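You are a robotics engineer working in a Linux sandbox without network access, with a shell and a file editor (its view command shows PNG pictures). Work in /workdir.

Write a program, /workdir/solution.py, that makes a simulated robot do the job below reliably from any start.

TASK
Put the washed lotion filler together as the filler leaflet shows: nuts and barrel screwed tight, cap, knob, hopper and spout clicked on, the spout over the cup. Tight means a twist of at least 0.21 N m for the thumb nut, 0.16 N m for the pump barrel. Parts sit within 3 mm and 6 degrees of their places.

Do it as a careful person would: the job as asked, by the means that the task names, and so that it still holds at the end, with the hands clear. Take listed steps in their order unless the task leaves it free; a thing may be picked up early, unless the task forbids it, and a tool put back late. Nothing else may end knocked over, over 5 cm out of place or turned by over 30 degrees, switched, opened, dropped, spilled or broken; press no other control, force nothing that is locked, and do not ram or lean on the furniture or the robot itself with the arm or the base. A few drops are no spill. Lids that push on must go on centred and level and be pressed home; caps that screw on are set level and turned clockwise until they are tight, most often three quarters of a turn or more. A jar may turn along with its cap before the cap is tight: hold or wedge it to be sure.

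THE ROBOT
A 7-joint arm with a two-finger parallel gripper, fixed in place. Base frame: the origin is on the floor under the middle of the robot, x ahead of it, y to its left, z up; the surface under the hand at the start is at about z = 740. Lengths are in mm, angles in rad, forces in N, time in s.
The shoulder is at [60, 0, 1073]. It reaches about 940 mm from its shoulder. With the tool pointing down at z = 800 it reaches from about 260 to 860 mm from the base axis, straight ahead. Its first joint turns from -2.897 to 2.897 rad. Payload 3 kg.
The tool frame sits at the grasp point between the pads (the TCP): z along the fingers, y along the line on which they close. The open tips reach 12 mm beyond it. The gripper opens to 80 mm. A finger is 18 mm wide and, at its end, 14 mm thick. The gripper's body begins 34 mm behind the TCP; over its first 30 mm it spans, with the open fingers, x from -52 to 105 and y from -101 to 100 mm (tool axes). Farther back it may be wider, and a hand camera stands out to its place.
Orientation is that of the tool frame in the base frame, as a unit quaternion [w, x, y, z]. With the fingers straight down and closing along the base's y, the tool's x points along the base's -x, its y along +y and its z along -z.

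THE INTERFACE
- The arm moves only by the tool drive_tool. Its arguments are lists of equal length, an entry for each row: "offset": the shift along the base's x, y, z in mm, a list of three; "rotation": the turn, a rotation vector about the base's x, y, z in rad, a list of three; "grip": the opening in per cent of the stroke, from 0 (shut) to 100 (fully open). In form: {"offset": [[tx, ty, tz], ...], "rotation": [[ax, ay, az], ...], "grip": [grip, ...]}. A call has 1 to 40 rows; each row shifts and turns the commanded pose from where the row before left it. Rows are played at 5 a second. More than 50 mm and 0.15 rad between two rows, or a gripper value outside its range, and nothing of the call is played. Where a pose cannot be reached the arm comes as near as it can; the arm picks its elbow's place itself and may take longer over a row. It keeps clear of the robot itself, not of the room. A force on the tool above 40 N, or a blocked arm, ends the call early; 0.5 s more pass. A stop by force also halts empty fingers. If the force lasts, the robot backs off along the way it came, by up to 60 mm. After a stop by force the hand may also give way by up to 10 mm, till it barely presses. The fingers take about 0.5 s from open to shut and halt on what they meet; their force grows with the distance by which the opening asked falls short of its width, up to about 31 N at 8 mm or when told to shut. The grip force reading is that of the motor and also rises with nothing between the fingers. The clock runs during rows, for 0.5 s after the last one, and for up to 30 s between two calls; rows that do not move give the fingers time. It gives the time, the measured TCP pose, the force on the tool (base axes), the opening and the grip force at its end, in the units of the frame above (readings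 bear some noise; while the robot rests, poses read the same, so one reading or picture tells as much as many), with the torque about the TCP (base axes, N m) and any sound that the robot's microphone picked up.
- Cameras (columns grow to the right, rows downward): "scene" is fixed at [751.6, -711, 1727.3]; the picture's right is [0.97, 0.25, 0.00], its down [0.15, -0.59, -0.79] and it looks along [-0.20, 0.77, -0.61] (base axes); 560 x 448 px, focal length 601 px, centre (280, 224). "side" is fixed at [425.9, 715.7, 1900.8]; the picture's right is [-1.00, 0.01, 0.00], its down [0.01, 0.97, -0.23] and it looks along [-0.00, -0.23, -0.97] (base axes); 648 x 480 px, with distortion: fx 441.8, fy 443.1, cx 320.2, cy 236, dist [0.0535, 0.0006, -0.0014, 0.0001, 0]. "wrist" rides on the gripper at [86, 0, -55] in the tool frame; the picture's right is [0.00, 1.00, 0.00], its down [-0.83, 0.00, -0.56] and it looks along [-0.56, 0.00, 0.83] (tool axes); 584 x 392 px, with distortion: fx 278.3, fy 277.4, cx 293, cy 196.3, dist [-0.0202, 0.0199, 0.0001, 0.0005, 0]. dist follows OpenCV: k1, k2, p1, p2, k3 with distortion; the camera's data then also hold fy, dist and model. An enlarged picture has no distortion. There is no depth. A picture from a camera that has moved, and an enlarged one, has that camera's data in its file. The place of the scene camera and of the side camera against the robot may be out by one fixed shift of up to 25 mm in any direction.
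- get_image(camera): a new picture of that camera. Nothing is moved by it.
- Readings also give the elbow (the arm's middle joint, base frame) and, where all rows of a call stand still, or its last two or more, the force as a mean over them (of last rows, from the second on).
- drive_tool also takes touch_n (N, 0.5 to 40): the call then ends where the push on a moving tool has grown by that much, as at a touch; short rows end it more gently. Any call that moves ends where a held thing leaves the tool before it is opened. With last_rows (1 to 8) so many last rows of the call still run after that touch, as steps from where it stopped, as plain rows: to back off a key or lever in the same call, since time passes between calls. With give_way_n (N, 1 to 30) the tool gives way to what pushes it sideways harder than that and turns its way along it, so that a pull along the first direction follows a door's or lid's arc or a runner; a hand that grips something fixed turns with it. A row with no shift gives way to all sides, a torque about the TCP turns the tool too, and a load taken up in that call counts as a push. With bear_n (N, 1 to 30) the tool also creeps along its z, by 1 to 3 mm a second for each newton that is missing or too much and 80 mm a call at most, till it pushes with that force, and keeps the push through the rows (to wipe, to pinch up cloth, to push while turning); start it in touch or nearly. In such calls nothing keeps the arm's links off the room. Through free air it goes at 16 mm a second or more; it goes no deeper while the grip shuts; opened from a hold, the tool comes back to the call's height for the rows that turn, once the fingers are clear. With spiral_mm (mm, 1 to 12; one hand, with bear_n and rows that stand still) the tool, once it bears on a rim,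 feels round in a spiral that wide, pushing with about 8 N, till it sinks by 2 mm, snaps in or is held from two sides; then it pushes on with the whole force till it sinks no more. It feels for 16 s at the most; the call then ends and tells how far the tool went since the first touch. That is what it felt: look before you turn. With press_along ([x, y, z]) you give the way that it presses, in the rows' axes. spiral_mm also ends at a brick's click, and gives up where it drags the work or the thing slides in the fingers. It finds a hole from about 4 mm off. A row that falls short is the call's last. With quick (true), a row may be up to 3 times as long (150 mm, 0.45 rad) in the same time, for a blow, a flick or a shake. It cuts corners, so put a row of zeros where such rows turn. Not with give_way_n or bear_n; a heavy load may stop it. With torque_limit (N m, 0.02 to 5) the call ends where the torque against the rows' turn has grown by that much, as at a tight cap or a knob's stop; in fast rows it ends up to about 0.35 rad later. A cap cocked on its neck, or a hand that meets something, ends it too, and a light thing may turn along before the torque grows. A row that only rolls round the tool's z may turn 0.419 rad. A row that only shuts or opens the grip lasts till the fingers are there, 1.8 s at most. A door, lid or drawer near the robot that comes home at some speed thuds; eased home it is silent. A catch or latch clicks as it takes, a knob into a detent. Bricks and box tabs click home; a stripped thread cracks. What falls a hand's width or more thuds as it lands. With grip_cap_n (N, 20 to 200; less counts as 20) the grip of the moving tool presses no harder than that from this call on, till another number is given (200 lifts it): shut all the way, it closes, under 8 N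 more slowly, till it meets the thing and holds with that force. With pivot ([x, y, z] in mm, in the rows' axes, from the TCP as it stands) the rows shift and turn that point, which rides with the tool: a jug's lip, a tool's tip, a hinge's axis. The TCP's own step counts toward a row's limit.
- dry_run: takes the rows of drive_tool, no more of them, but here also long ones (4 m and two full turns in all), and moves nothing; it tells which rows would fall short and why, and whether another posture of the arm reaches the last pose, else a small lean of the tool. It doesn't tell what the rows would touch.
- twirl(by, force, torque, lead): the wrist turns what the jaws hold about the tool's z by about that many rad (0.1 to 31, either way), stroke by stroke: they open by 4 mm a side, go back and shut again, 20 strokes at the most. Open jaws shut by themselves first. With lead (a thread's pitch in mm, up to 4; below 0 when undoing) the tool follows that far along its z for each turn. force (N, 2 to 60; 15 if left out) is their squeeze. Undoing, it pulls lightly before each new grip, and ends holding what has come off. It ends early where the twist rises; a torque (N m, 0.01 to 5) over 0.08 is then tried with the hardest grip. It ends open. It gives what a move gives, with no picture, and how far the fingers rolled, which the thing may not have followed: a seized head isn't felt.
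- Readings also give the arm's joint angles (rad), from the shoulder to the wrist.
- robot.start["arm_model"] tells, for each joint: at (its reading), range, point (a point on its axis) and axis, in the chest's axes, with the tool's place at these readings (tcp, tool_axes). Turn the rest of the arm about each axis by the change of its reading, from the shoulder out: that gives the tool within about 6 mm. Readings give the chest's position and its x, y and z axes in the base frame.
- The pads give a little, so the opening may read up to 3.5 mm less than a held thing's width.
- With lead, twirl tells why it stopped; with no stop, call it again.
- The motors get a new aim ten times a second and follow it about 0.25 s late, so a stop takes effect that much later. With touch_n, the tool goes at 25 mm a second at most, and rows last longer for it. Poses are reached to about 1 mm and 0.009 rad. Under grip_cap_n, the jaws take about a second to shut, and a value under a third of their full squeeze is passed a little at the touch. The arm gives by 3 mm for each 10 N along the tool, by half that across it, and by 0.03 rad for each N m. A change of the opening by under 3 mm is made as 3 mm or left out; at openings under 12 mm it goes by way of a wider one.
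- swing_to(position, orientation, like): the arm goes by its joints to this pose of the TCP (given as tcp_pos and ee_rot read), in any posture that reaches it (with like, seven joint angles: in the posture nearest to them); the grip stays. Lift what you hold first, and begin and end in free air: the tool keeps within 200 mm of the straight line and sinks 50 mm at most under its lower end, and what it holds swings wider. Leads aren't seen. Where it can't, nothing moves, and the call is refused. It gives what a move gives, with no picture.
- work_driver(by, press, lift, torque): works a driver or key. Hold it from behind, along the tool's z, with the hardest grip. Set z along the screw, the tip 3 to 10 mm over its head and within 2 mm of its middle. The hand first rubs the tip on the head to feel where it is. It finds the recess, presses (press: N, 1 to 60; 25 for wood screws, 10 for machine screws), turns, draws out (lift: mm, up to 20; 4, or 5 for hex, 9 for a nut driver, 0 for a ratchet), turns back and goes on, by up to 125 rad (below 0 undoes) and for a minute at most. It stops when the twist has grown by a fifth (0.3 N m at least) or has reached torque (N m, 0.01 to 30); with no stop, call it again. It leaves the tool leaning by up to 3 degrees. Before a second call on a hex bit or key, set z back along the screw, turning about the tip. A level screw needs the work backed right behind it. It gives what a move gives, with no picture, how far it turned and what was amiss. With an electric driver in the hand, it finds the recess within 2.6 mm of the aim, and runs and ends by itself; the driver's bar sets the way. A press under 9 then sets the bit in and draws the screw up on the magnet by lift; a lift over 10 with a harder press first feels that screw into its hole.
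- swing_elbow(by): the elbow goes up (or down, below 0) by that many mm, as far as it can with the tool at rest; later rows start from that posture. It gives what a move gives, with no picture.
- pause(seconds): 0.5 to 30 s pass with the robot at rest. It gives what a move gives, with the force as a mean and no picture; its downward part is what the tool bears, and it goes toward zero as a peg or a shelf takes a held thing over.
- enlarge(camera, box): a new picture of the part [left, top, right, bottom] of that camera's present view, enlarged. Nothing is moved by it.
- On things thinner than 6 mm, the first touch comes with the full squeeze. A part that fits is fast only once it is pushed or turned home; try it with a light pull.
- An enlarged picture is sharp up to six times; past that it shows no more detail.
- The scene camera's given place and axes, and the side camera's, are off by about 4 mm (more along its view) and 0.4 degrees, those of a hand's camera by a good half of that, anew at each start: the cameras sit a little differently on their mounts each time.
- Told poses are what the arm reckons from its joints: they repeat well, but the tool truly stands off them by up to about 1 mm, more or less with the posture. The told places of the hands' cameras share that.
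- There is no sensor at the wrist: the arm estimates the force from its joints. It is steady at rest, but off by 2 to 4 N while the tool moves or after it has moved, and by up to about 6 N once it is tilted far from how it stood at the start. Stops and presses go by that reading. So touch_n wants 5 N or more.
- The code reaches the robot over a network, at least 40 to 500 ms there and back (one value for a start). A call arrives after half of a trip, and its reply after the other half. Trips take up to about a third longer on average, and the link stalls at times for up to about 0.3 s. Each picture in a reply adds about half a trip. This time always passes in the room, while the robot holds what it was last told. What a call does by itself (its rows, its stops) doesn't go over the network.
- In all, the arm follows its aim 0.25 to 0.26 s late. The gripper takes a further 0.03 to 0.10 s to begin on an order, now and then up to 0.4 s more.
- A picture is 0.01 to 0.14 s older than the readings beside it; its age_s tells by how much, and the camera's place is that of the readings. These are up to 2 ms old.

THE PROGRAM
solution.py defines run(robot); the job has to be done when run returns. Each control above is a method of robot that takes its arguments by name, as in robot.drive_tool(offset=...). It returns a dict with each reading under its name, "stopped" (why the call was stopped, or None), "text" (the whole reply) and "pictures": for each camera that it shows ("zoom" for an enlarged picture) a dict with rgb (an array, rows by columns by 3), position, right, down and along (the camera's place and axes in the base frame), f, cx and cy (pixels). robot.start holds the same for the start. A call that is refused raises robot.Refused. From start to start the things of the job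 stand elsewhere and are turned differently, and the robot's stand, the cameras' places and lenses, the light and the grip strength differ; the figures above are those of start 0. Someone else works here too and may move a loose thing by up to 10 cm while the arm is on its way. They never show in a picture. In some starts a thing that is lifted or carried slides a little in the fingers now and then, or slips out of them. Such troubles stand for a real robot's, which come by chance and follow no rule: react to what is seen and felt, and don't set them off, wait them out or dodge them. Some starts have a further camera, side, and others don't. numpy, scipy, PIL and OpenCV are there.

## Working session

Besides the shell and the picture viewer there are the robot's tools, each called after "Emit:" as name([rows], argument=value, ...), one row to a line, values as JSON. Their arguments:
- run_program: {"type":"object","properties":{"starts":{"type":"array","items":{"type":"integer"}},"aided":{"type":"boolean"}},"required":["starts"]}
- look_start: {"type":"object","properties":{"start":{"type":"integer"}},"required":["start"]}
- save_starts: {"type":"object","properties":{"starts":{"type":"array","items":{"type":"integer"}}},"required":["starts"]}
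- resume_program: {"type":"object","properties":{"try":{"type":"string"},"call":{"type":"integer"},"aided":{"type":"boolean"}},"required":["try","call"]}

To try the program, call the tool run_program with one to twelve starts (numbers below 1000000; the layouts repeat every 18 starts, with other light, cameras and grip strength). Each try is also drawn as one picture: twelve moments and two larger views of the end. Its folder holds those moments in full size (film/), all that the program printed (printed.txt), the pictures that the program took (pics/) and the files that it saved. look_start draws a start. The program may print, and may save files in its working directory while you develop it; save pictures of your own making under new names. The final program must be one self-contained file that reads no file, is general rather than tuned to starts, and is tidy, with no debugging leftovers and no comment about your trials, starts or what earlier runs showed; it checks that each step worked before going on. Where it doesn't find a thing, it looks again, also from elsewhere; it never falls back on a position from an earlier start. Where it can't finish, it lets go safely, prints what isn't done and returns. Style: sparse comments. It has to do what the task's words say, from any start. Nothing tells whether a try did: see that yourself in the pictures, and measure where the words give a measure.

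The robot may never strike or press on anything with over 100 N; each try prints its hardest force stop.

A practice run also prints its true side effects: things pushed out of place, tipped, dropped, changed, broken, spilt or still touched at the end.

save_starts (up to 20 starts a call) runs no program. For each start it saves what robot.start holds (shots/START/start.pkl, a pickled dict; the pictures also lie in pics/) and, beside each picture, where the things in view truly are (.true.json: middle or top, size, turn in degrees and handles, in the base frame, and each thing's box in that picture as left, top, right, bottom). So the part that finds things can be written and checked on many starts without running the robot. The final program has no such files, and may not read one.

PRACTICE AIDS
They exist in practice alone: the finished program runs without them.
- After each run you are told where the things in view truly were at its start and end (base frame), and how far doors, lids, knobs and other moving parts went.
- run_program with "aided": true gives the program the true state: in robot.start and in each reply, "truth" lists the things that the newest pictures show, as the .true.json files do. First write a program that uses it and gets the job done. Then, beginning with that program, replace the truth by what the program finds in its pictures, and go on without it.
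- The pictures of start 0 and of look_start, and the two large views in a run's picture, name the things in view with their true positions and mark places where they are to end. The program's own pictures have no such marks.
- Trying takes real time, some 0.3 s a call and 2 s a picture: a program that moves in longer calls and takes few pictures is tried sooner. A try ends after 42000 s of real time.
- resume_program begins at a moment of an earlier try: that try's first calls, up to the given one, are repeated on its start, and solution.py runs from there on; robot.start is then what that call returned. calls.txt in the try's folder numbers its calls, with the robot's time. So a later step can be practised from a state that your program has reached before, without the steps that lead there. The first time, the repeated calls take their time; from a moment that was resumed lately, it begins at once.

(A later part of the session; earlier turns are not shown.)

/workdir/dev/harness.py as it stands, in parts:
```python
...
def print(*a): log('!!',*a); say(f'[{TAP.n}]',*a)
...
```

Emit:
run_program(starts=[200,201,202,203,204,205,206,207,208,209,210,211], aided=false)

```text
start 200: the program ran to its end; ended at 2098 s after 881 calls; force stops 0; side effects: none; picture: runs/068_start200/film.png
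truly, at the start (base frame, mm): filler base middle [336.0, 392.0, 777.0], turned -47.0 degrees; valve block middle [257.0, 763.0, 759.0], turned -45.0 degrees; check valve middle [-6.0, 670.0, 759.0], turned -50.0 degrees; check valve middle [90.0, 626.0, 759.0], turned 47.0 degrees; gasket middle [146.0, 653.0, 755.0], turned -45.0 degrees; port cover middle [202.0, 708.0, 766.0], turned -45.0 degrees; piston middle [609.0, 258.0, 812.0], turned -45.0 degrees; dose collar middle [631.0, 185.0, 753.0], turned 137.0 degrees; drip cup middle [452.0, 252.0, 756.0], turned -71.0 degrees; hopper lid middle [540.0, 320.0, 760.0], turned -45.0 degrees; thumb nut middle [129.0, 554.0, 753.0], turned -164.0 degrees; thumb nut middle [207.0, 492.0, 751.0], turned 56.0 degrees; pump barrel middle [672.0, 334.0, 764.0], turned 67.0 degrees; barrel cap middle [543.0, 148.0, 754.0], turned 76.0 degrees; plunger knob middle [620.0, 127.0, 758.0], turned -168.0 degrees; spout middle [708.0, 283.0, 754.0], turned -179.0 degrees
truly, at the end (base frame, mm): filler base middle [336.0, 392.0, 777.0], turned -47.0 degrees; valve block middle [366.0, 419.0, 765.0], turned 133.0 degrees; check valve middle [403.0, 379.0, 777.0], turned -104.0 degrees; check valve middle [327.0, 459.0, 777.0], turned 25.0 degrees; gasket middle [365.0, 420.0, 781.0], turned -47.0 degrees; port cover middle [365.0, 418.0, 796.0], turned -47.0 degrees; piston middle [365.0, 419.0, 872.0], turned -21.0 degrees; dose collar middle [365.0, 419.0, 902.0], turned -166.0 degrees; drip cup middle [348.0, 328.0, 762.0], turned -13.0 degrees; hopper lid middle [328.0, 459.0, 911.0], turned -108.0 degrees; thumb nut middle [297.0, 493.0, 801.0], turned -179.0 degrees; thumb nut middle [433.0, 346.0, 801.0], turned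 -67.0 degrees; pump barrel middle [365.0, 418.0, 841.0], turned 8.0 degrees; barrel cap middle [365.0, 418.0, 885.0], turned 57.0 degrees; plunger knob middle [365.0, 419.0, 939.0], turned -119.0 degrees; spout middle [377.0, 355.0, 827.0], turned -48.0 degrees
block: the block slipped out of the fingers
valve 1: the valve 1 is not where it was
spout: the spout is not where it was

start 201: the program ran to its end; ended at 2229 s after 849 calls; force stops 0; side effects: none; picture: runs/068_start201/film.png
truly, at the start (base frame, mm): filler base middle [405.0, 477.0, 777.0], turned -43.0 degrees; valve block middle [232.0, 771.0, 759.0], turned -45.0 degrees; check valve middle [9.0, 682.0, 759.0], turned 59.0 degrees; check valve middle [45.0, 633.0, 759.0], turned -45.0 degrees; gasket middle [122.0, 661.0, 755.0], turned -45.0 degrees; port cover middle [174.0, 732.0, 766.0], turned 137.0 degrees; piston middle [609.0, 258.0, 812.0], turned -45.0 degrees; dose collar middle [666.0, 165.0, 753.0], turned 88.0 degrees; drip cup middle [455.0, 251.0, 756.0], turned 57.0 degrees; hopper lid middle [540.0, 344.0, 760.0], turned 137.0 degrees; thumb nut middle [91.0, 611.0, 753.0], turned 120.0 degrees; thumb nut middle [250.0, 426.0, 748.0], turned -25.0 degrees; pump barrel middle [696.0, 281.0, 764.0], turned 47.0 degrees; barrel cap middle [531.0, 180.0, 754.0], turned -45.0 degrees; plunger knob middle [623.0, 135.0, 758.0], turned 25.0 degrees; spout middle [750.0, 225.0, 752.0], turned -151.0 degrees
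truly, at the end (base frame, mm): filler base middle [405.0, 476.0, 777.0], turned -42.0 degrees; valve block middle [432.0, 506.0, 765.0], turned -42.0 degrees; check valve middle [473.0, 468.0, 777.0], turned 15.0 degrees; check valve middle [392.0, 544.0, 777.0], turned -91.0 degrees; gasket middle [431.0, 506.0, 781.0], turned -42.0 degrees; port cover middle [432.0, 506.0, 796.0], turned -42.0 degrees; piston middle [432.0, 506.0, 872.0], turned -19.0 degrees; dose collar middle [432.0, 506.0, 902.0], turned 46.0 degrees; drip cup middle [422.0, 412.0, 762.0], turned 84.0 degrees; hopper lid middle [392.0, 543.0, 911.0], turned 49.0 degrees; thumb nut middle [358.0, 573.0, 801.0], turned 90.0 degrees; thumb nut middle [506.0, 438.0, 801.0], turned -102.0 degrees; pump barrel middle [432.0, 506.0, 841.0], turned -120.0 degrees; barrel cap middle [432.0, 506.0, 885.0], turned 14.0 degrees; plunger knob middle [432.0, 506.0, 939.0], turned 74.0 degrees; spout middle [450.0, 444.0, 827.0], turned -42.0 degrees
barrel: the barrel is not where it was

start 202: the program ran to its end; ended at 2145 s after 887 calls; force stops 0; side effects: none; picture: runs/068_start202/film.png
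truly, at the start (base frame, mm): filler base middle [381.0, 467.0, 777.0], turned -53.0 degrees; valve block middle [221.0, 728.0, 759.0], turned -45.0 degrees; check valve middle [-31.0, 645.0, 759.0], turned 93.0 degrees; check valve middle [41.0, 604.0, 759.0], turned 143.0 degrees; gasket middle [111.0, 617.0, 755.0], turned -45.0 degrees; port cover middle [166.0, 672.0, 766.0], turned -45.0 degrees; piston middle [578.0, 225.0, 812.0], turned -46.0 degrees; dose collar middle [587.0, 128.0, 753.0], turned 145.0 degrees; drip cup middle [435.0, 214.0, 756.0], turned -46.0 degrees; hopper lid middle [510.0, 288.0, 760.0], turned -46.0 degrees; thumb nut middle [54.0, 536.0, 753.0], turned 14.0 degrees; thumb nut middle [220.0, 382.0, 748.0], turned 69.0 degrees; pump barrel middle [630.0, 256.0, 764.0], turned 104.0 degrees; barrel cap middle [500.0, 121.0, 754.0], turned 65.0 degrees; plunger knob middle [580.0, 65.0, 758.0], turned -46.0 degrees; spout middle [686.0, 158.0, 752.0], turned -95.0 degrees
truly, at the end (base frame, mm): filler base middle [381.0, 465.0, 777.0], turned -53.0 degrees; valve block middle [413.0, 489.0, 765.0], turned -53.0 degrees; check valve middle [379.0, 534.0, 777.0], turned 60.0 degrees; check valve middle [446.0, 446.0, 777.0], turned 124.0 degrees; gasket middle [413.0, 489.0, 781.0], turned -53.0 degrees; port cover middle [413.0, 489.0, 796.0], turned -53.0 degrees; piston middle [413.0, 489.0, 872.0], turned -14.0 degrees; dose collar middle [413.0, 489.0, 902.0], turned 144.0 degrees; drip cup middle [386.0, 400.0, 762.0], turned -21.0 degrees; hopper lid middle [380.0, 534.0, 911.0], turned -2.0 degrees; thumb nut middle [473.0, 409.0, 801.0], turned -66.0 degrees; thumb nut middle [353.0, 569.0, 801.0], turned 53.0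 degrees; pump barrel middle [413.0, 489.0, 841.0], turned -73.0 degrees; barrel cap middle [413.0, 489.0, 885.0], turned 114.0 degrees; plunger knob middle [413.0, 489.0, 939.0], turned 31.0 degrees; spout middle [418.0, 425.0, 827.0], turned -53.0 degrees
collar: the collar is not where it was

start 203: the program ran to its end; ended at 2034 s after 783 calls; force stops 0; side effects: none; picture: runs/068_start203/film.png
truly, at the start (base frame, mm): filler base middle [567.0, 163.0, 777.0], turned -95.0 degrees; valve block middle [669.0, 482.0, 759.0], turned -85.0 degrees; check valve middle [435.0, 553.0, 759.0], turned -99.0 degrees; check valve middle [437.0, 498.0, 759.0], turned -85.0 degrees; gasket middle [513.0, 470.0, 755.0], turned -85.0 degrees; port cover middle [591.0, 476.0, 766.0], turned -85.0 degrees; piston middle [563.0, -148.0, 812.0], turned -90.0 degrees; dose collar middle [579.0, -202.0, 753.0], turned 3.0 degrees; drip cup middle [453.0, -56.0, 756.0], turned -90.0 degrees; hopper lid middle [535.0, -36.0, 760.0], turned -50.0 degrees; thumb nut middle [442.0, 430.0, 753.0], turned -85.0 degrees; thumb nut middle [430.0, 216.0, 748.0], turned 104.0 degrees; pump barrel middle [666.0, -177.0, 764.0], turned -160.0 degrees; barrel cap middle [453.0, -198.0, 754.0], turned 52.0 degrees; plunger knob middle [523.0, -230.0, 758.0], turned -1.0 degrees; spout middle [660.0, -294.0, 755.0], turned -107.0 degrees
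truly, at the end (base frame, mm): filler base middle [567.0, 162.0, 777.0], turned -95.0 degrees; valve block middle [606.0, 158.0, 765.0], turned -95.0 degrees; check valve middle [602.0, 104.0, 777.0], turned -134.0 degrees; check valve middle [612.0, 213.0, 777.0], turned -116.0 degrees; gasket middle [606.0, 159.0, 781.0], turned -95.0 degrees; port cover middle [607.0, 158.0, 796.0], turned -95.0 degrees; piston middle [607.0, 158.0, 872.0], turned -64.0 degrees; dose collar middle [607.0, 158.0, 902.0], turned -57.0 degrees; drip cup middle [528.0, 110.0, 762.0], turned -73.0 degrees; hopper lid middle [611.0, 213.0, 911.0], turned 0.0 degrees; thumb nut middle [598.0, 59.0, 801.0], turned 177.0 degrees; thumb nut middle [616.0, 258.0, 801.0], turned 79.0 degrees; pump barrel middle [607.0, 158.0, 841.0], turned -99.0 degrees; barrel cap middle [607.0, 158.0, 885.0], turned 38.0 degrees; plunger knob middle [607.0, 158.0, 939.0], turned 37.0 degrees; spout middle [568.0, 106.0, 827.0], turned -95.0 degrees

start 204: the program ran to its end; ended at 2058 s after 807 calls; force stops 0; side effects: none; picture: runs/068_start204/film.png
truly, at the start (base frame, mm): filler base middle [511.0, 204.0, 777.0], turned 37.0 degrees; valve block middle [678.0, 540.0, 759.0], turned -83.0 degrees; check valve middle [440.0, 586.0, 759.0], turned -179.0 degrees; check valve middle [424.0, 530.0, 759.0], turned 165.0 degrees; gasket middle [523.0, 522.0, 755.0], turned -83.0 degrees; port cover middle [601.0, 531.0, 766.0], turned -83.0 degrees; piston middle [563.0, -98.0, 812.0], turned -90.0 degrees; dose collar middle [586.0, -215.0, 753.0], turned 38.0 degrees; drip cup middle [453.0, -6.0, 756.0], turned -90.0 degrees; hopper lid middle [558.0, -6.0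, 760.0], turned -90.0 degrees; thumb nut middle [454.0, 479.0, 753.0], turned -83.0 degrees; thumb nut middle [469.0, 391.0, 753.0], turned 103.0 degrees; pump barrel middle [641.0, -89.0, 764.0], turned 36.0 degrees; barrel cap middle [453.0, -98.0, 754.0], turned -90.0 degrees; plunger knob middle [456.0, -229.0, 758.0], turned -91.0 degrees; spout middle [627.0, -161.0, 754.0], turned -180.0 degrees
truly, at the end (base frame, mm): filler base middle [510.0, 205.0, 777.0], turned 37.0 degrees; valve block middle [485.0, 237.0, 765.0], turned 37.0 degrees; check valve middle [442.0, 203.0, 777.0], turned 145.0 degrees; check valve middle [530.0, 270.0, 777.0], turned 140.0 degrees; gasket middle [486.0, 237.0, 781.0], turned -143.0 degrees; port cover middle [487.0, 236.0, 796.0], turned 37.0 degrees; piston middle [486.0, 237.0, 872.0], turned -51.0 degrees; dose collar middle [486.0, 237.0, 902.0], turned -21.0 degrees; drip cup middle [576.0, 210.0, 762.0], turned -146.0 degrees; hopper lid middle [443.0, 203.0, 911.0], turned -62.0 degrees; thumb nut middle [406.0, 176.0, 801.0], turned -137.0 degrees; thumb nut middle [565.0, 297.0, 801.0], turned 5.0 degrees; pump barrel middle [487.0, 236.0, 841.0], turned 128.0 degrees; barrel cap middle [487.0, 236.0, 885.0], turned -62.0 degrees; plunger knob middle [486.0, 237.0, 939.0], turned -35.0 degrees; spout middle [551.0, 242.0, 827.0], turned 37.0 degrees
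valve 1: the valve 1 is not where it was

start 205: the program ran to its end; ended at 1649 s after 744 calls; force stops 0; side effects: none; picture: runs/068_start205/film.png
truly, at the start (base frame, mm): filler base middle [369.0, 516.0, 777.0], turned -52.0 degrees; valve block middle [214.0, 801.0, 759.0], turned -50.0 degrees; check valve middle [-3.0, 738.0, 759.0], turned -51.0 degrees; check valve middle [1.0, 665.0, 759.0], turned -109.0 degrees; gasket middle [95.0, 699.0, 755.0], turned -50.0 degrees; port cover middle [155.0, 750.0, 766.0], turned -50.0 degrees; piston middle [589.0, 274.0, 812.0], turned -47.0 degrees; dose collar middle [627.0, 183.0, 753.0], turned -47.0 degrees; drip cup middle [454.0, 260.0, 756.0], turned -132.0 degrees; hopper lid middle [522.0, 337.0, 760.0], turned -47.0 degrees; thumb nut middle [61.0, 626.0, 753.0], turned -50.0 degrees; thumb nut middle [181.0, 498.0, 748.0], turned 104.0 degrees; pump barrel middle [644.0, 327.0, 764.0], turned 72.0 degrees; barrel cap middle [509.0, 198.0, 754.0], turned -47.0 degrees; plunger knob middle [611.0, 133.0, 758.0], turned -67.0 degrees; spout middle [689.0, 217.0, 754.0], turned -169.0 degrees
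truly, at the end (base frame, mm): filler base middle [369.0, 516.0, 777.0], turned -52.0 degrees; valve block middle [401.0, 541.0, 765.0], turned -52.0 degrees; check valve middle [434.0, 497.0, 777.0], turned -75.0 degrees; check valve middle [367.0, 583.0, 777.0], turned -131.0 degrees; gasket middle [400.0, 540.0, 781.0], turned -52.0 degrees; port cover middle [400.0, 540.0, 796.0], turned -52.0 degrees; piston middle [400.0, 540.0, 872.0], turned -22.0 degrees; dose collar middle [400.0, 540.0, 902.0], turned -100.0 degrees; drip cup middle [375.0, 451.0, 762.0], turned -120.0 degrees; hopper lid middle [366.0, 583.0, 911.0], turned 20.0 degrees; thumb nut middle [461.0, 461.0, 801.0], turned -113.0 degrees; thumb nut middle [339.0, 619.0, 801.0], turned 76.0 degrees; pump barrel middle [400.0, 540.0, 841.0], turned 174.0 degrees; barrel cap middle [400.0, 540.0, 885.0], turned -4.0 degrees; plunger knob middle [400.0, 540.0, 939.0], turned -21.0 degrees; spout middle [407.0, 476.0, 827.0], turned -52.0 degrees

start 206: the program ran to its end; ended at 1955 s after 887 calls; force stops 0; side effects: none; picture: runs/068_start206/film.png
truly, at the start (base frame, mm): filler base middle [325.0, 470.0, 777.0], turned 65.0 degrees; valve block middle [237.0, 801.0, 759.0], turned -49.0 degrees; check valve middle [-2.0, 725.0, 759.0], turned -49.0 degrees; check valve middle [17.0, 667.0, 759.0], turned 25.0 degrees; gasket middle [120.0, 699.0, 755.0], turned -49.0 degrees; port cover middle [179.0, 750.0, 766.0], turned -49.0 degrees; piston middle [573.0, 293.0, 812.0], turned -45.0 degrees; dose collar middle [601.0, 158.0, 753.0], turned 119.0 degrees; drip cup middle [440.0, 262.0, 756.0], turned 45.0 degrees; hopper lid middle [518.0, 371.0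, 760.0], turned 42.0 degrees; thumb nut middle [70.0, 640.0, 753.0], turned 107.0 degrees; thumb nut middle [255.0, 609.0, 751.0], turned -172.0 degrees; pump barrel middle [626.0, 351.0, 764.0], turned 86.0 degrees; barrel cap middle [496.0, 216.0, 754.0], turned -45.0 degrees; plunger knob middle [539.0, 174.0, 758.0], turned 45.0 degrees; spout middle [653.0, 265.0, 754.0], turned 27.0 degrees
truly, at the end (base frame, mm): filler base middle [324.0, 470.0, 777.0], turned 65.0 degrees; valve block middle [288.0, 488.0, 765.0], turned 65.0 degrees; check valve middle [265.0, 437.0, 777.0], turned -81.0 degrees; check valve middle [311.0, 537.0, 777.0], turned 3.0 degrees; gasket middle [288.0, 487.0, 781.0], turned -115.0 degrees; port cover middle [287.0, 487.0, 796.0], turned 65.0 degrees; piston middle [287.0, 487.0, 872.0], turned -8.0 degrees; dose collar middle [287.0, 487.0, 902.0], turned -136.0 degrees; drip cup middle [379.0, 505.0, 762.0], turned -9.0 degrees; hopper lid middle [265.0, 438.0, 911.0], turned 70.0 degrees; thumb nut middle [246.0, 396.0, 801.0], turned 59.0 degrees; thumb nut middle [330.0, 578.0, 801.0], turned 136.0 degrees; pump barrel middle [287.0, 487.0, 841.0], turned -29.0 degrees; barrel cap middle [287.0, 487.0, 885.0], turned -3.0 degrees; plunger knob middle [287.0, 487.0, 939.0], turned 85.0 degrees; spout middle [342.0, 522.0, 827.0], turned 65.0 degrees
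cover: the cover slipped out of the fingers
barrel: the barrel slipped out of the fingers
barrel: the barrel slipped out of the fingers

start 207: the program ran to its end; ended at 1897 s after 829 calls; force stops 1, the hardest at 40 N; side effects: none; picture: runs/068_start207/film.png
truly, at the start (base frame, mm): filler base middle [381.0, 485.0, 777.0], turned -135.0 degrees; valve block middle [243.0, 850.0, 759.0], turned -42.0 degrees; check valve middle [19.0, 752.0, 759.0], turned 72.0 degrees; check valve middle [65.0, 701.0, 759.0], turned -42.0 degrees; gasket middle [139.0, 734.0, 755.0], turned -42.0 degrees; port cover middle [191.0, 792.0, 766.0], turned -42.0 degrees; piston middle [604.0, 339.0, 812.0], turned -44.0 degrees; dose collar middle [631.0, 268.0, 753.0], turned 35.0 degrees; drip cup middle [461.0, 324.0, 756.0], turned -44.0 degrees; hopper lid middle [559.0, 390.0, 760.0], turned -11.0 degrees; thumb nut middle [116.0, 656.0, 753.0], turned -42.0 degrees; thumb nut middle [322.0, 648.0, 748.0], turned 22.0 degrees; pump barrel middle [692.0, 361.0, 764.0], turned 46.0 degrees; barrel cap middle [527.0, 260.0, 754.0], turned -44.0 degrees; plunger knob middle [607.0, 177.0, 758.0], turned -24.0 degrees; spout middle [676.0, 300.0, 754.0], turned 137.0 degrees
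truly, at the end (base frame, mm): filler base middle [381.0, 485.0, 777.0], turned -136.0 degrees; valve block middle [408.0, 458.0, 765.0], turned 44.0 degrees; check valve middle [369.0, 419.0, 777.0], turned 46.0 degrees; check valve middle [448.0, 496.0, 777.0], turned -94.0 degrees; gasket middle [408.0, 457.0, 781.0], turned -136.0 degrees; port cover middle [409.0, 457.0, 796.0], turned -136.0 degrees; piston middle [410.0, 457.0, 872.0], turned -17.0 degrees; dose collar middle [410.0, 457.0, 902.0], turned 62.0 degrees; drip cup middle [317.0, 472.0, 762.0], turned -64.0 degrees; hopper lid middle [449.0, 495.0, 911.0], turned 11.0 degrees; thumb nut middle [337.0, 387.0, 801.0], turned -96.0 degrees; thumb nut middle [480.0, 527.0, 801.0], turned -52.0 degrees; pump barrel middle [409.0, 457.0, 841.0], turned -28.0 degrees; barrel cap middle [409.0, 457.0, 885.0], turned -40.0 degrees; plunger knob middle [410.0, 457.0, 939.0], turned 49.0 degrees; spout middle [345.0, 442.0, 827.0], turned -133.0 degrees

start 208: the program ran to its end; ended at 2070 s after 835 calls; force stops 0; side effects: none; picture: runs/068_start208/film.png
truly, at the start (base frame, mm): filler base middle [335.0, 491.0, 777.0], turned -51.0 degrees; valve block middle [186.0, 763.0, 759.0], turned -45.0 degrees; check valve middle [-71.0, 669.0, 759.0], turned -107.0 degrees; check valve middle [-1.0, 624.0, 759.0], turned -45.0 degrees; gasket middle [76.0, 653.0, 755.0], turned -45.0 degrees; port cover middle [131.0, 708.0, 766.0], turned -45.0 degrees; piston middle [541.0, 244.0, 812.0], turned -51.0 degrees; dose collar middle [543.0, 142.0, 753.0], turned 95.0 degrees; drip cup middle [384.0, 246.0, 756.0], turned 94.0 degrees; hopper lid middle [454.0, 322.0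, 760.0], turned 91.0 degrees; thumb nut middle [47.0, 576.0, 753.0], turned -45.0 degrees; thumb nut middle [184.0, 421.0, 748.0], turned -91.0 degrees; pump barrel middle [599.0, 285.0, 764.0], turned 82.0 degrees; barrel cap middle [456.0, 175.0, 754.0], turned -51.0 degrees; plunger knob middle [514.0, 103.0, 758.0], turned -51.0 degrees; spout middle [638.0, 202.0, 754.0], turned -171.0 degrees
truly, at the end (base frame, mm): filler base middle [334.0, 491.0, 777.0], turned -51.0 degrees; valve block middle [365.0, 516.0, 765.0], turned -51.0 degrees; check valve middle [399.0, 473.0, 777.0], turned -123.0 degrees; check valve middle [330.0, 559.0, 777.0], turned -68.0 degrees; gasket middle [365.0, 515.0, 781.0], turned -51.0 degrees; port cover middle [364.0, 516.0, 796.0], turned -51.0 degrees; piston middle [364.0, 516.0, 872.0], turned -20.0 degrees; dose collar middle [364.0, 516.0, 902.0], turned 148.0 degrees; drip cup middle [341.0, 426.0, 762.0], turned 108.0 degrees; hopper lid middle [330.0, 560.0, 911.0], turned 150.0 degrees; thumb nut middle [428.0, 438.0, 801.0], turned -86.0 degrees; thumb nut middle [303.0, 594.0, 801.0], turned -107.0 degrees; pump barrel middle [364.0, 516.0, 841.0], turned -21.0 degrees; barrel cap middle [364.0, 516.0, 885.0], turned 42.0 degrees; plunger knob middle [364.0, 516.0, 939.0], turned -14.0 degrees; spout middle [372.0, 451.0, 827.0], turned -51.0 degrees
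nut 2: the nut 2 is not where it was

start 209: the program ran to its end; ended at 1931 s after 798 calls; force stops 0; side effects: none; picture: runs/068_start209/film.png
truly, at the start (base frame, mm): filler base middle [597.0, 113.0, 777.0], turned -92.0 degrees; valve block middle [655.0, 406.0, 759.0], turned -90.0 degrees; check valve middle [407.0, 524.0, 759.0], turned -67.0 degrees; check valve middle [422.0, 472.0, 759.0], turned 3.0 degrees; gasket middle [499.0, 406.0, 755.0], turned -90.0 degrees; port cover middle [577.0, 406.0, 766.0], turned -90.0 degrees; piston middle [563.0, -198.0, 812.0], turned -90.0 degrees; dose collar middle [505.0, -277.0, 753.0], turned 114.0 degrees; drip cup middle [455.0, -208.0, 756.0], turned 87.0 degrees; hopper lid middle [536.0, -104.0, 760.0], turned 143.0 degrees; thumb nut middle [425.0, 372.0, 753.0], turned -90.0 degrees; thumb nut middle [425.0, 306.0, 753.0], turned -90.0 degrees; pump barrel middle [663.0, -198.0, 792.0], turned -90.0 degrees; barrel cap middle [575.0, -283.0, 754.0], turned -30.0 degrees; plunger knob middle [453.0, -328.0, 758.0], turned 103.0 degrees; spout middle [636.0, -316.0, 756.0], turned -58.0 degrees
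truly, at the end (base frame, mm): filler base middle [597.0, 113.0, 777.0], turned -92.0 degrees; valve block middle [636.0, 113.0, 765.0], turned -92.0 degrees; check valve middle [635.0, 57.0, 777.0], turned -107.0 degrees; check valve middle [639.0, 167.0, 777.0], turned -24.0 degrees; gasket middle [636.0, 112.0, 781.0], turned -92.0 degrees; port cover middle [636.0, 111.0, 796.0], turned -92.0 degrees; piston middle [636.0, 111.0, 872.0], turned -59.0 degrees; dose collar middle [636.0, 111.0, 902.0], turned 62.0 degrees; drip cup middle [560.0, 60.0, 762.0], turned 132.0 degrees; hopper lid middle [638.0, 166.0, 911.0], turned 75.0 degrees; thumb nut middle [641.0, 212.0, 801.0], turned -125.0 degrees; thumb nut middle [633.0, 12.0, 801.0], turned 171.0 degrees; pump barrel middle [636.0, 111.0, 841.0], turned -24.0 degrees; barrel cap middle [636.0, 111.0, 885.0], turned 34.0 degrees; plunger knob middle [636.0, 111.0, 939.0], turned 150.0 degrees; spout middle [599.0, 57.0, 827.0], turned -92.0 degrees

start 210: the program ran to its end; ended at 1675 s after 753 calls; force stops 0; side effects: none; picture: runs/068_start210/film.png
truly, at the start (base frame, mm): filler base middle [297.0, 454.0, 777.0], turned -44.0 degrees; valve block middle [210.0, 777.0, 759.0], turned -48.0 degrees; check valve middle [-28.0, 699.0, 759.0], turned -48.0 degrees; check valve middle [-3.0, 646.0, 759.0], turned 122.0 degrees; gasket middle [93.0, 673.0, 755.0], turned -48.0 degrees; port cover middle [152.0, 725.0, 766.0], turned -48.0 degrees; piston middle [556.0, 251.0, 812.0], turned -45.0 degrees; dose collar middle [628.0, 161.0, 753.0], turned 176.0 degrees; drip cup middle [425.0, 208.0, 756.0], turned 46.0 degrees; hopper lid middle [486.0, 275.0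, 760.0], turned 50.0 degrees; thumb nut middle [31.0, 596.0, 753.0], turned 112.0 degrees; thumb nut middle [86.0, 522.0, 754.0], turned -152.0 degrees; pump barrel middle [592.0, 301.0, 764.0], turned -173.0 degrees; barrel cap middle [479.0, 173.0, 754.0], turned -45.0 degrees; plunger knob middle [559.0, 168.0, 758.0], turned 172.0 degrees; spout middle [671.0, 234.0, 778.0], turned -45.0 degrees
truly, at the end (base frame, mm): filler base middle [297.0, 454.0, 777.0], turned -44.0 degrees; valve block middle [325.0, 483.0, 765.0], turned -44.0 degrees; check valve middle [364.0, 444.0, 777.0], turned -70.0 degrees; check valve middle [286.0, 521.0, 777.0], turned 105.0 degrees; gasket middle [324.0, 483.0, 781.0], turned -44.0 degrees; port cover middle [324.0, 482.0, 796.0], turned -44.0 degrees; piston middle [324.0, 482.0, 872.0], turned -8.0 degrees; dose collar middle [324.0, 482.0, 902.0], turned 140.0 degrees; drip cup middle [311.0, 390.0, 762.0], turned 82.0 degrees; hopper lid middle [285.0, 520.0, 911.0], turned -12.0 degrees; thumb nut middle [396.0, 412.0, 801.0], turned 120.0 degrees; thumb nut middle [253.0, 552.0, 801.0], turned 104.0 degrees; pump barrel middle [324.0, 482.0, 841.0], turned 10.0 degrees; barrel cap middle [324.0, 482.0, 885.0], turned 8.0 degrees; plunger knob middle [324.0, 482.0, 939.0], turned -150.0 degrees; spout middle [340.0, 419.0, 827.0], turned -44.0 degrees
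valve 1: the valve 1 is not where it was

start 211: the program ran to its end; ended at 1966 s after 891 calls; force stops 0; side effects: none; picture: runs/068_start211/film.png
truly, at the start (base frame, mm): filler base middle [402.0, 551.0, 777.0], turned 133.0 degrees; valve block middle [207.0, 776.0, 759.0], turned -44.0 degrees; check valve middle [-12.0, 680.0, 759.0], turned -124.0 degrees; check valve middle [22.0, 635.0, 759.0], turned -44.0 degrees; gasket middle [98.0, 664.0, 755.0], turned -44.0 degrees; port cover middle [107.0, 767.0, 765.0], turned -46.0 degrees; piston middle [573.0, 293.0, 812.0], turned -45.0 degrees; dose collar middle [548.0, 144.0, 753.0], turned 28.0 degrees; drip cup middle [431.0, 281.0, 756.0], turned -45.0 degrees; hopper lid middle [505.0, 355.0, 760.0], turned -45.0 degrees; thumb nut middle [71.0, 587.0, 753.0], turned -44.0 degrees; thumb nut middle [208.0, 553.0, 751.0], turned -102.0 degrees; pump barrel middle [593.0, 345.0, 764.0], turned 40.0 degrees; barrel cap middle [496.0, 216.0, 754.0], turned -45.0 degrees; plunger knob middle [696.0, 260.0, 758.0], turned 91.0 degrees; spout middle [659.0, 308.0, 754.0], turned -134.0 degrees
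truly, at the end (base frame, mm): filler base middle [402.0, 550.0, 777.0], turned 133.0 degrees; valve block middle [372.0, 523.0, 765.0], turned -47.0 degrees; check valve middle [335.0, 563.0, 777.0], turned -121.0 degrees; check valve middle [410.0, 483.0, 777.0], turned -105.0 degrees; gasket middle [372.0, 523.0, 781.0], turned -47.0 degrees; port cover middle [373.0, 522.0, 796.0], turned 134.0 degrees; piston middle [373.0, 522.0, 872.0], turned -15.0 degrees; dose collar middle [373.0, 522.0, 902.0], turned 130.0 degrees; drip cup middle [389.0, 614.0, 762.0], turned -45.0 degrees; hopper lid middle [410.0, 483.0, 911.0], turned 10.0 degrees; thumb nut middle [441.0, 450.0, 801.0], turned -167.0 degrees; thumb nut middle [304.0, 595.0, 801.0], turned -143.0 degrees; pump barrel middle [373.0, 522.0, 841.0], turned -177.0 degrees; barrel cap middle [373.0, 522.0, 885.0], turned 0.0 degrees; plunger knob middle [373.0, 522.0, 939.0], turned 130.0 degrees; spout middle [360.0, 586.0, 827.0], turned 133.0 degrees
valve 2: the valve 2 is not where it was
```

```bash
cd /workdir; cp solution.py old/final_068.py; ls runs/068_start200; head -5 runs/068_start200/calls.txt | cut -c1-300; grep -c . runs/068_start200/calls.txt; grep -i -h -o -E "heard[^|]*" runs/068_start200/calls.txt | sort | uniq -c; ls runs/068_start200/pics | tail -4; ls runs/068_start200/film
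```

```text
calls.txt
film
film.png
pics
printed.txt
solution.py
1 4.2 s drive_tool
2 5.7 s drive_tool
3 5.9 s enlarge
4 7.7 s drive_tool
5 7.9 s enlarge
881
924_zoom.json
924_zoom.png
940_zoom.json
940_zoom.png
00_0s.png
01_85s.png
02_125s.png
03_222s.png
04_326s.png
05_498s.png
06_696s.png
07_1014s.png
08_1193s.png
09_1472s.png
10_1720s.png
11_2098s.png
```

View /workdir/runs/068_start206/film.png

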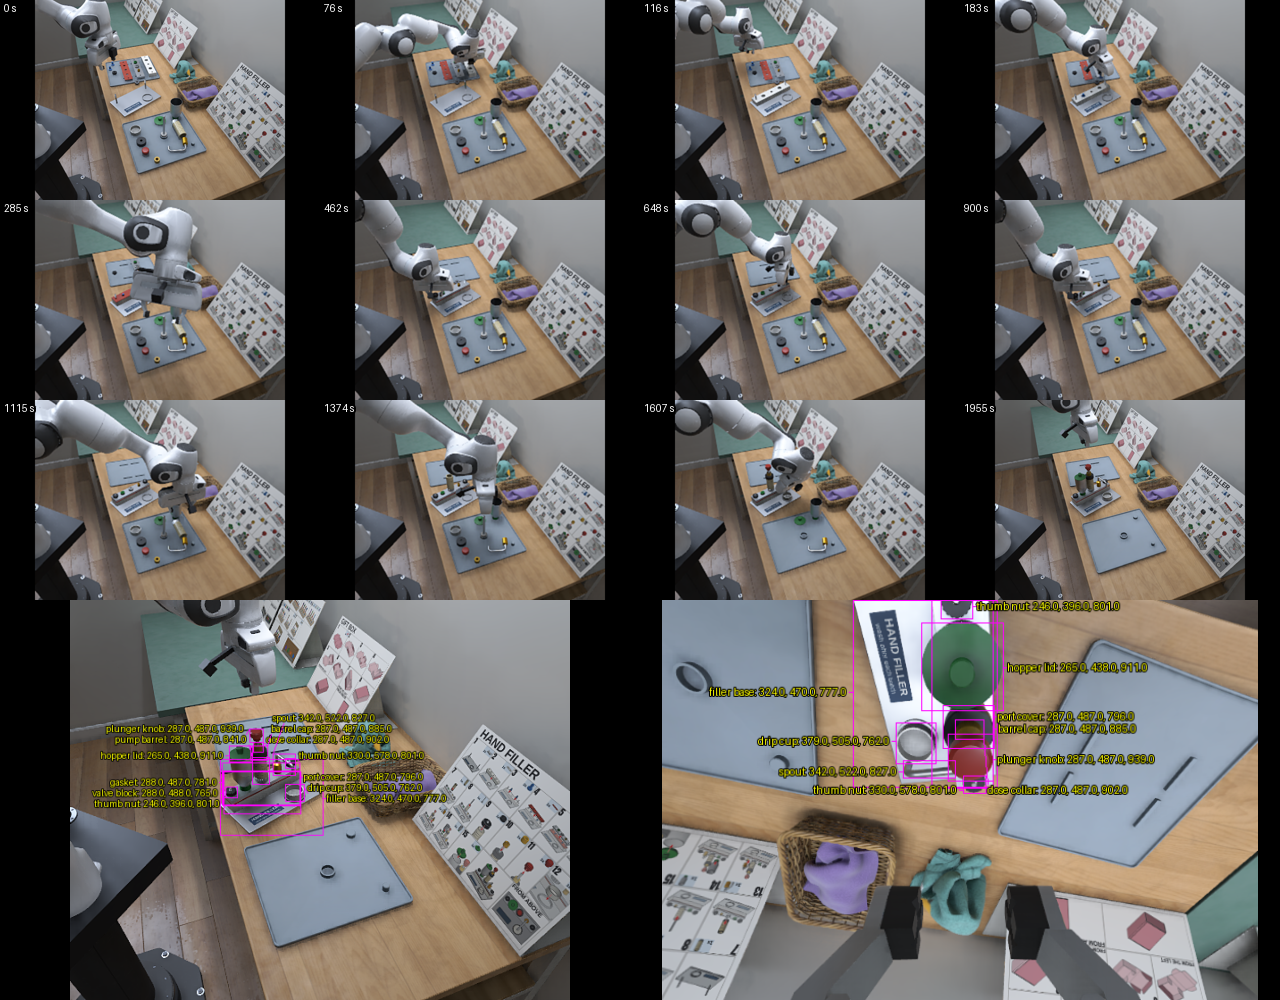

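```bash
cd /workdir; cat > dev/endcheck.py <<'E'
"""rows: start | base x y yaw | block x y yaw | valve x y | valve x y | gasket x y yaw | cover x y yaw | piston x y | cup x y | lid x y | nut x y | nut x y | barrel x y | spout x y yaw"""
import sys,numpy as np
for l in sys.stdin:
    if not l.strip(): continue
    f=[np.array(p.split(),float) for p in l.split('|')]; b=f[1]; a=np.radians(b[2]); R=np.array([[np.cos(a),np.sin(a)],[-np.sin(a),np.cos(a)]])
    names='block valve valve gasket cover piston cup lid nut nut barrel spout'.split()
    want=dict(block=[(0,40)],valve=[(55,40),(-55,40)],gasket=[(0,40)],cover=[(0,40)],piston=[(0,40)],cup=[(55,-35)],lid=[(-55,40)],nut=[(100,40),(-100,40)],barrel=[(0,40)],spout=[(55,6.25)])
    d={};t={}
    for n,v in zip(names,f[2:]):
        p=R@(v[:2]-b[:2]); d[n]=max(d.get(n,0),min(np.linalg.norm(p-w) for w in np.array(want[n])))
        if len(v)>2: m=180 if n in('block','gasket') else 360; t[n]=abs((v[2]-b[2]+m/2)%m-m/2)
    print(int(f[0][0]),'worst mm',max(d,key=d.get),round(max(d.values()),1),'worst deg',max(t,key=t.get),max(t.values()))
E
python3 dev/endcheck.py <<'E'
200|336 392 -47|366 419 133|403 379|327 459|365 420 -47|365 418 -47|365 419|348 328|328 459|297 493|433 346|365 418|377 355 -48
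201|405 476 -42|432 506 -42|473 468|392 544|431 506 -42|432 506 -42|432 506|422 412|392 543|358 573|506 438|432 506|450 444 -42
202|381 465 -53|413 489 -53|379 534|446 446|413 489 -53|413 489 -53|413 489|386 400|380 534|473 409|353 569|413 489|418 425 -53
203|567 162 -95|606 158 -95|602 104|612 213|606 159 -95|607 158 -95|607 158|528 110|611 213|598 59|616 258|607 158|568 106 -95
204|510 205 37|485 237 37|442 203|530 270|486 237 -143|487 236 37|486 237|576 210|443 203|406 176|565 297|487 236|551 242 37
205|369 516 -52|401 541 -52|434 497|367 583|400 540 -52|400 540 -52|400 540|375 451|366 583|461 461|339 619|400 540|407 476 -52
206|324 470 65|288 488 65|265 437|311 537|288 487 -115|287 487 65|287 487|379 505|265 438|246 396|330 578|287 487|342 522 65
207|381 485 -136|408 458 44|369 419|448 496|408 457 -136|409 457 -136|410 457|317 472|449 495|337 387|480 527|409 457|345 442 -133
208|334 491 -51|365 516 -51|399 473|330 559|365 515 -51|364 516 -51|364 516|341 426|330 560|428 438|303 594|364 516|372 451 -51
209|597 113 -92|636 113 -92|635 57|639 167|636 112 -92|636 111 -92|636 111|560 60|638 166|641 212|633 12|636 111|599 57 -92
210|297 454 -44|325 483 -44|364 444|286 521|324 483 -44|324 482 -44|324 482|311 390|285 520|396 412|253 552|324 482|340 419 -44
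211|402 550 133|372 523 -47|335 563|410 483|372 523 -47|373 522 134|373 522|389 614|410 483|441 450|304 595|373 522|360 586 133
E
for d in runs/068_*; do echo $d $(grep -v -E "s (drive_tool|enlarge|twirl|swing_to)$" $d/calls.txt | wc -l); done; grep -v -E "s (drive_tool|enlarge|twirl|swing_to)$" runs/068_start207/calls.txt | cut -c1-200 | head -50
```

```text
200 worst mm spout 1.5 worst deg spout 1.0
201 worst mm valve 1.8 worst deg block 0.0
202 worst mm valve 1.3 worst deg block 0.0
203 worst mm block 1.0 worst deg block 0.0
204 worst mm cover 1.4 worst deg block 0.0
205 worst mm nut 1.4 worst deg block 0.0
206 worst mm block 1.1 worst deg block 0.0
207 worst mm block 1.9 worst deg spout 3.0
208 worst mm spout 1.9 worst deg block 0.0
209 worst mm spout 2.5 worst deg block 0.0
210 worst mm spout 1.6 worst deg block 0.0
211 worst mm cup 1.1 worst deg cover 1.0
runs/068_start200 0
runs/068_start201 0
runs/068_start202 0
runs/068_start203 0
runs/068_start204 0
runs/068_start205 0
runs/068_start206 0
runs/068_start207 0
runs/068_start208 0
runs/068_start209 0
runs/068_start210 0
runs/068_start211 0
```

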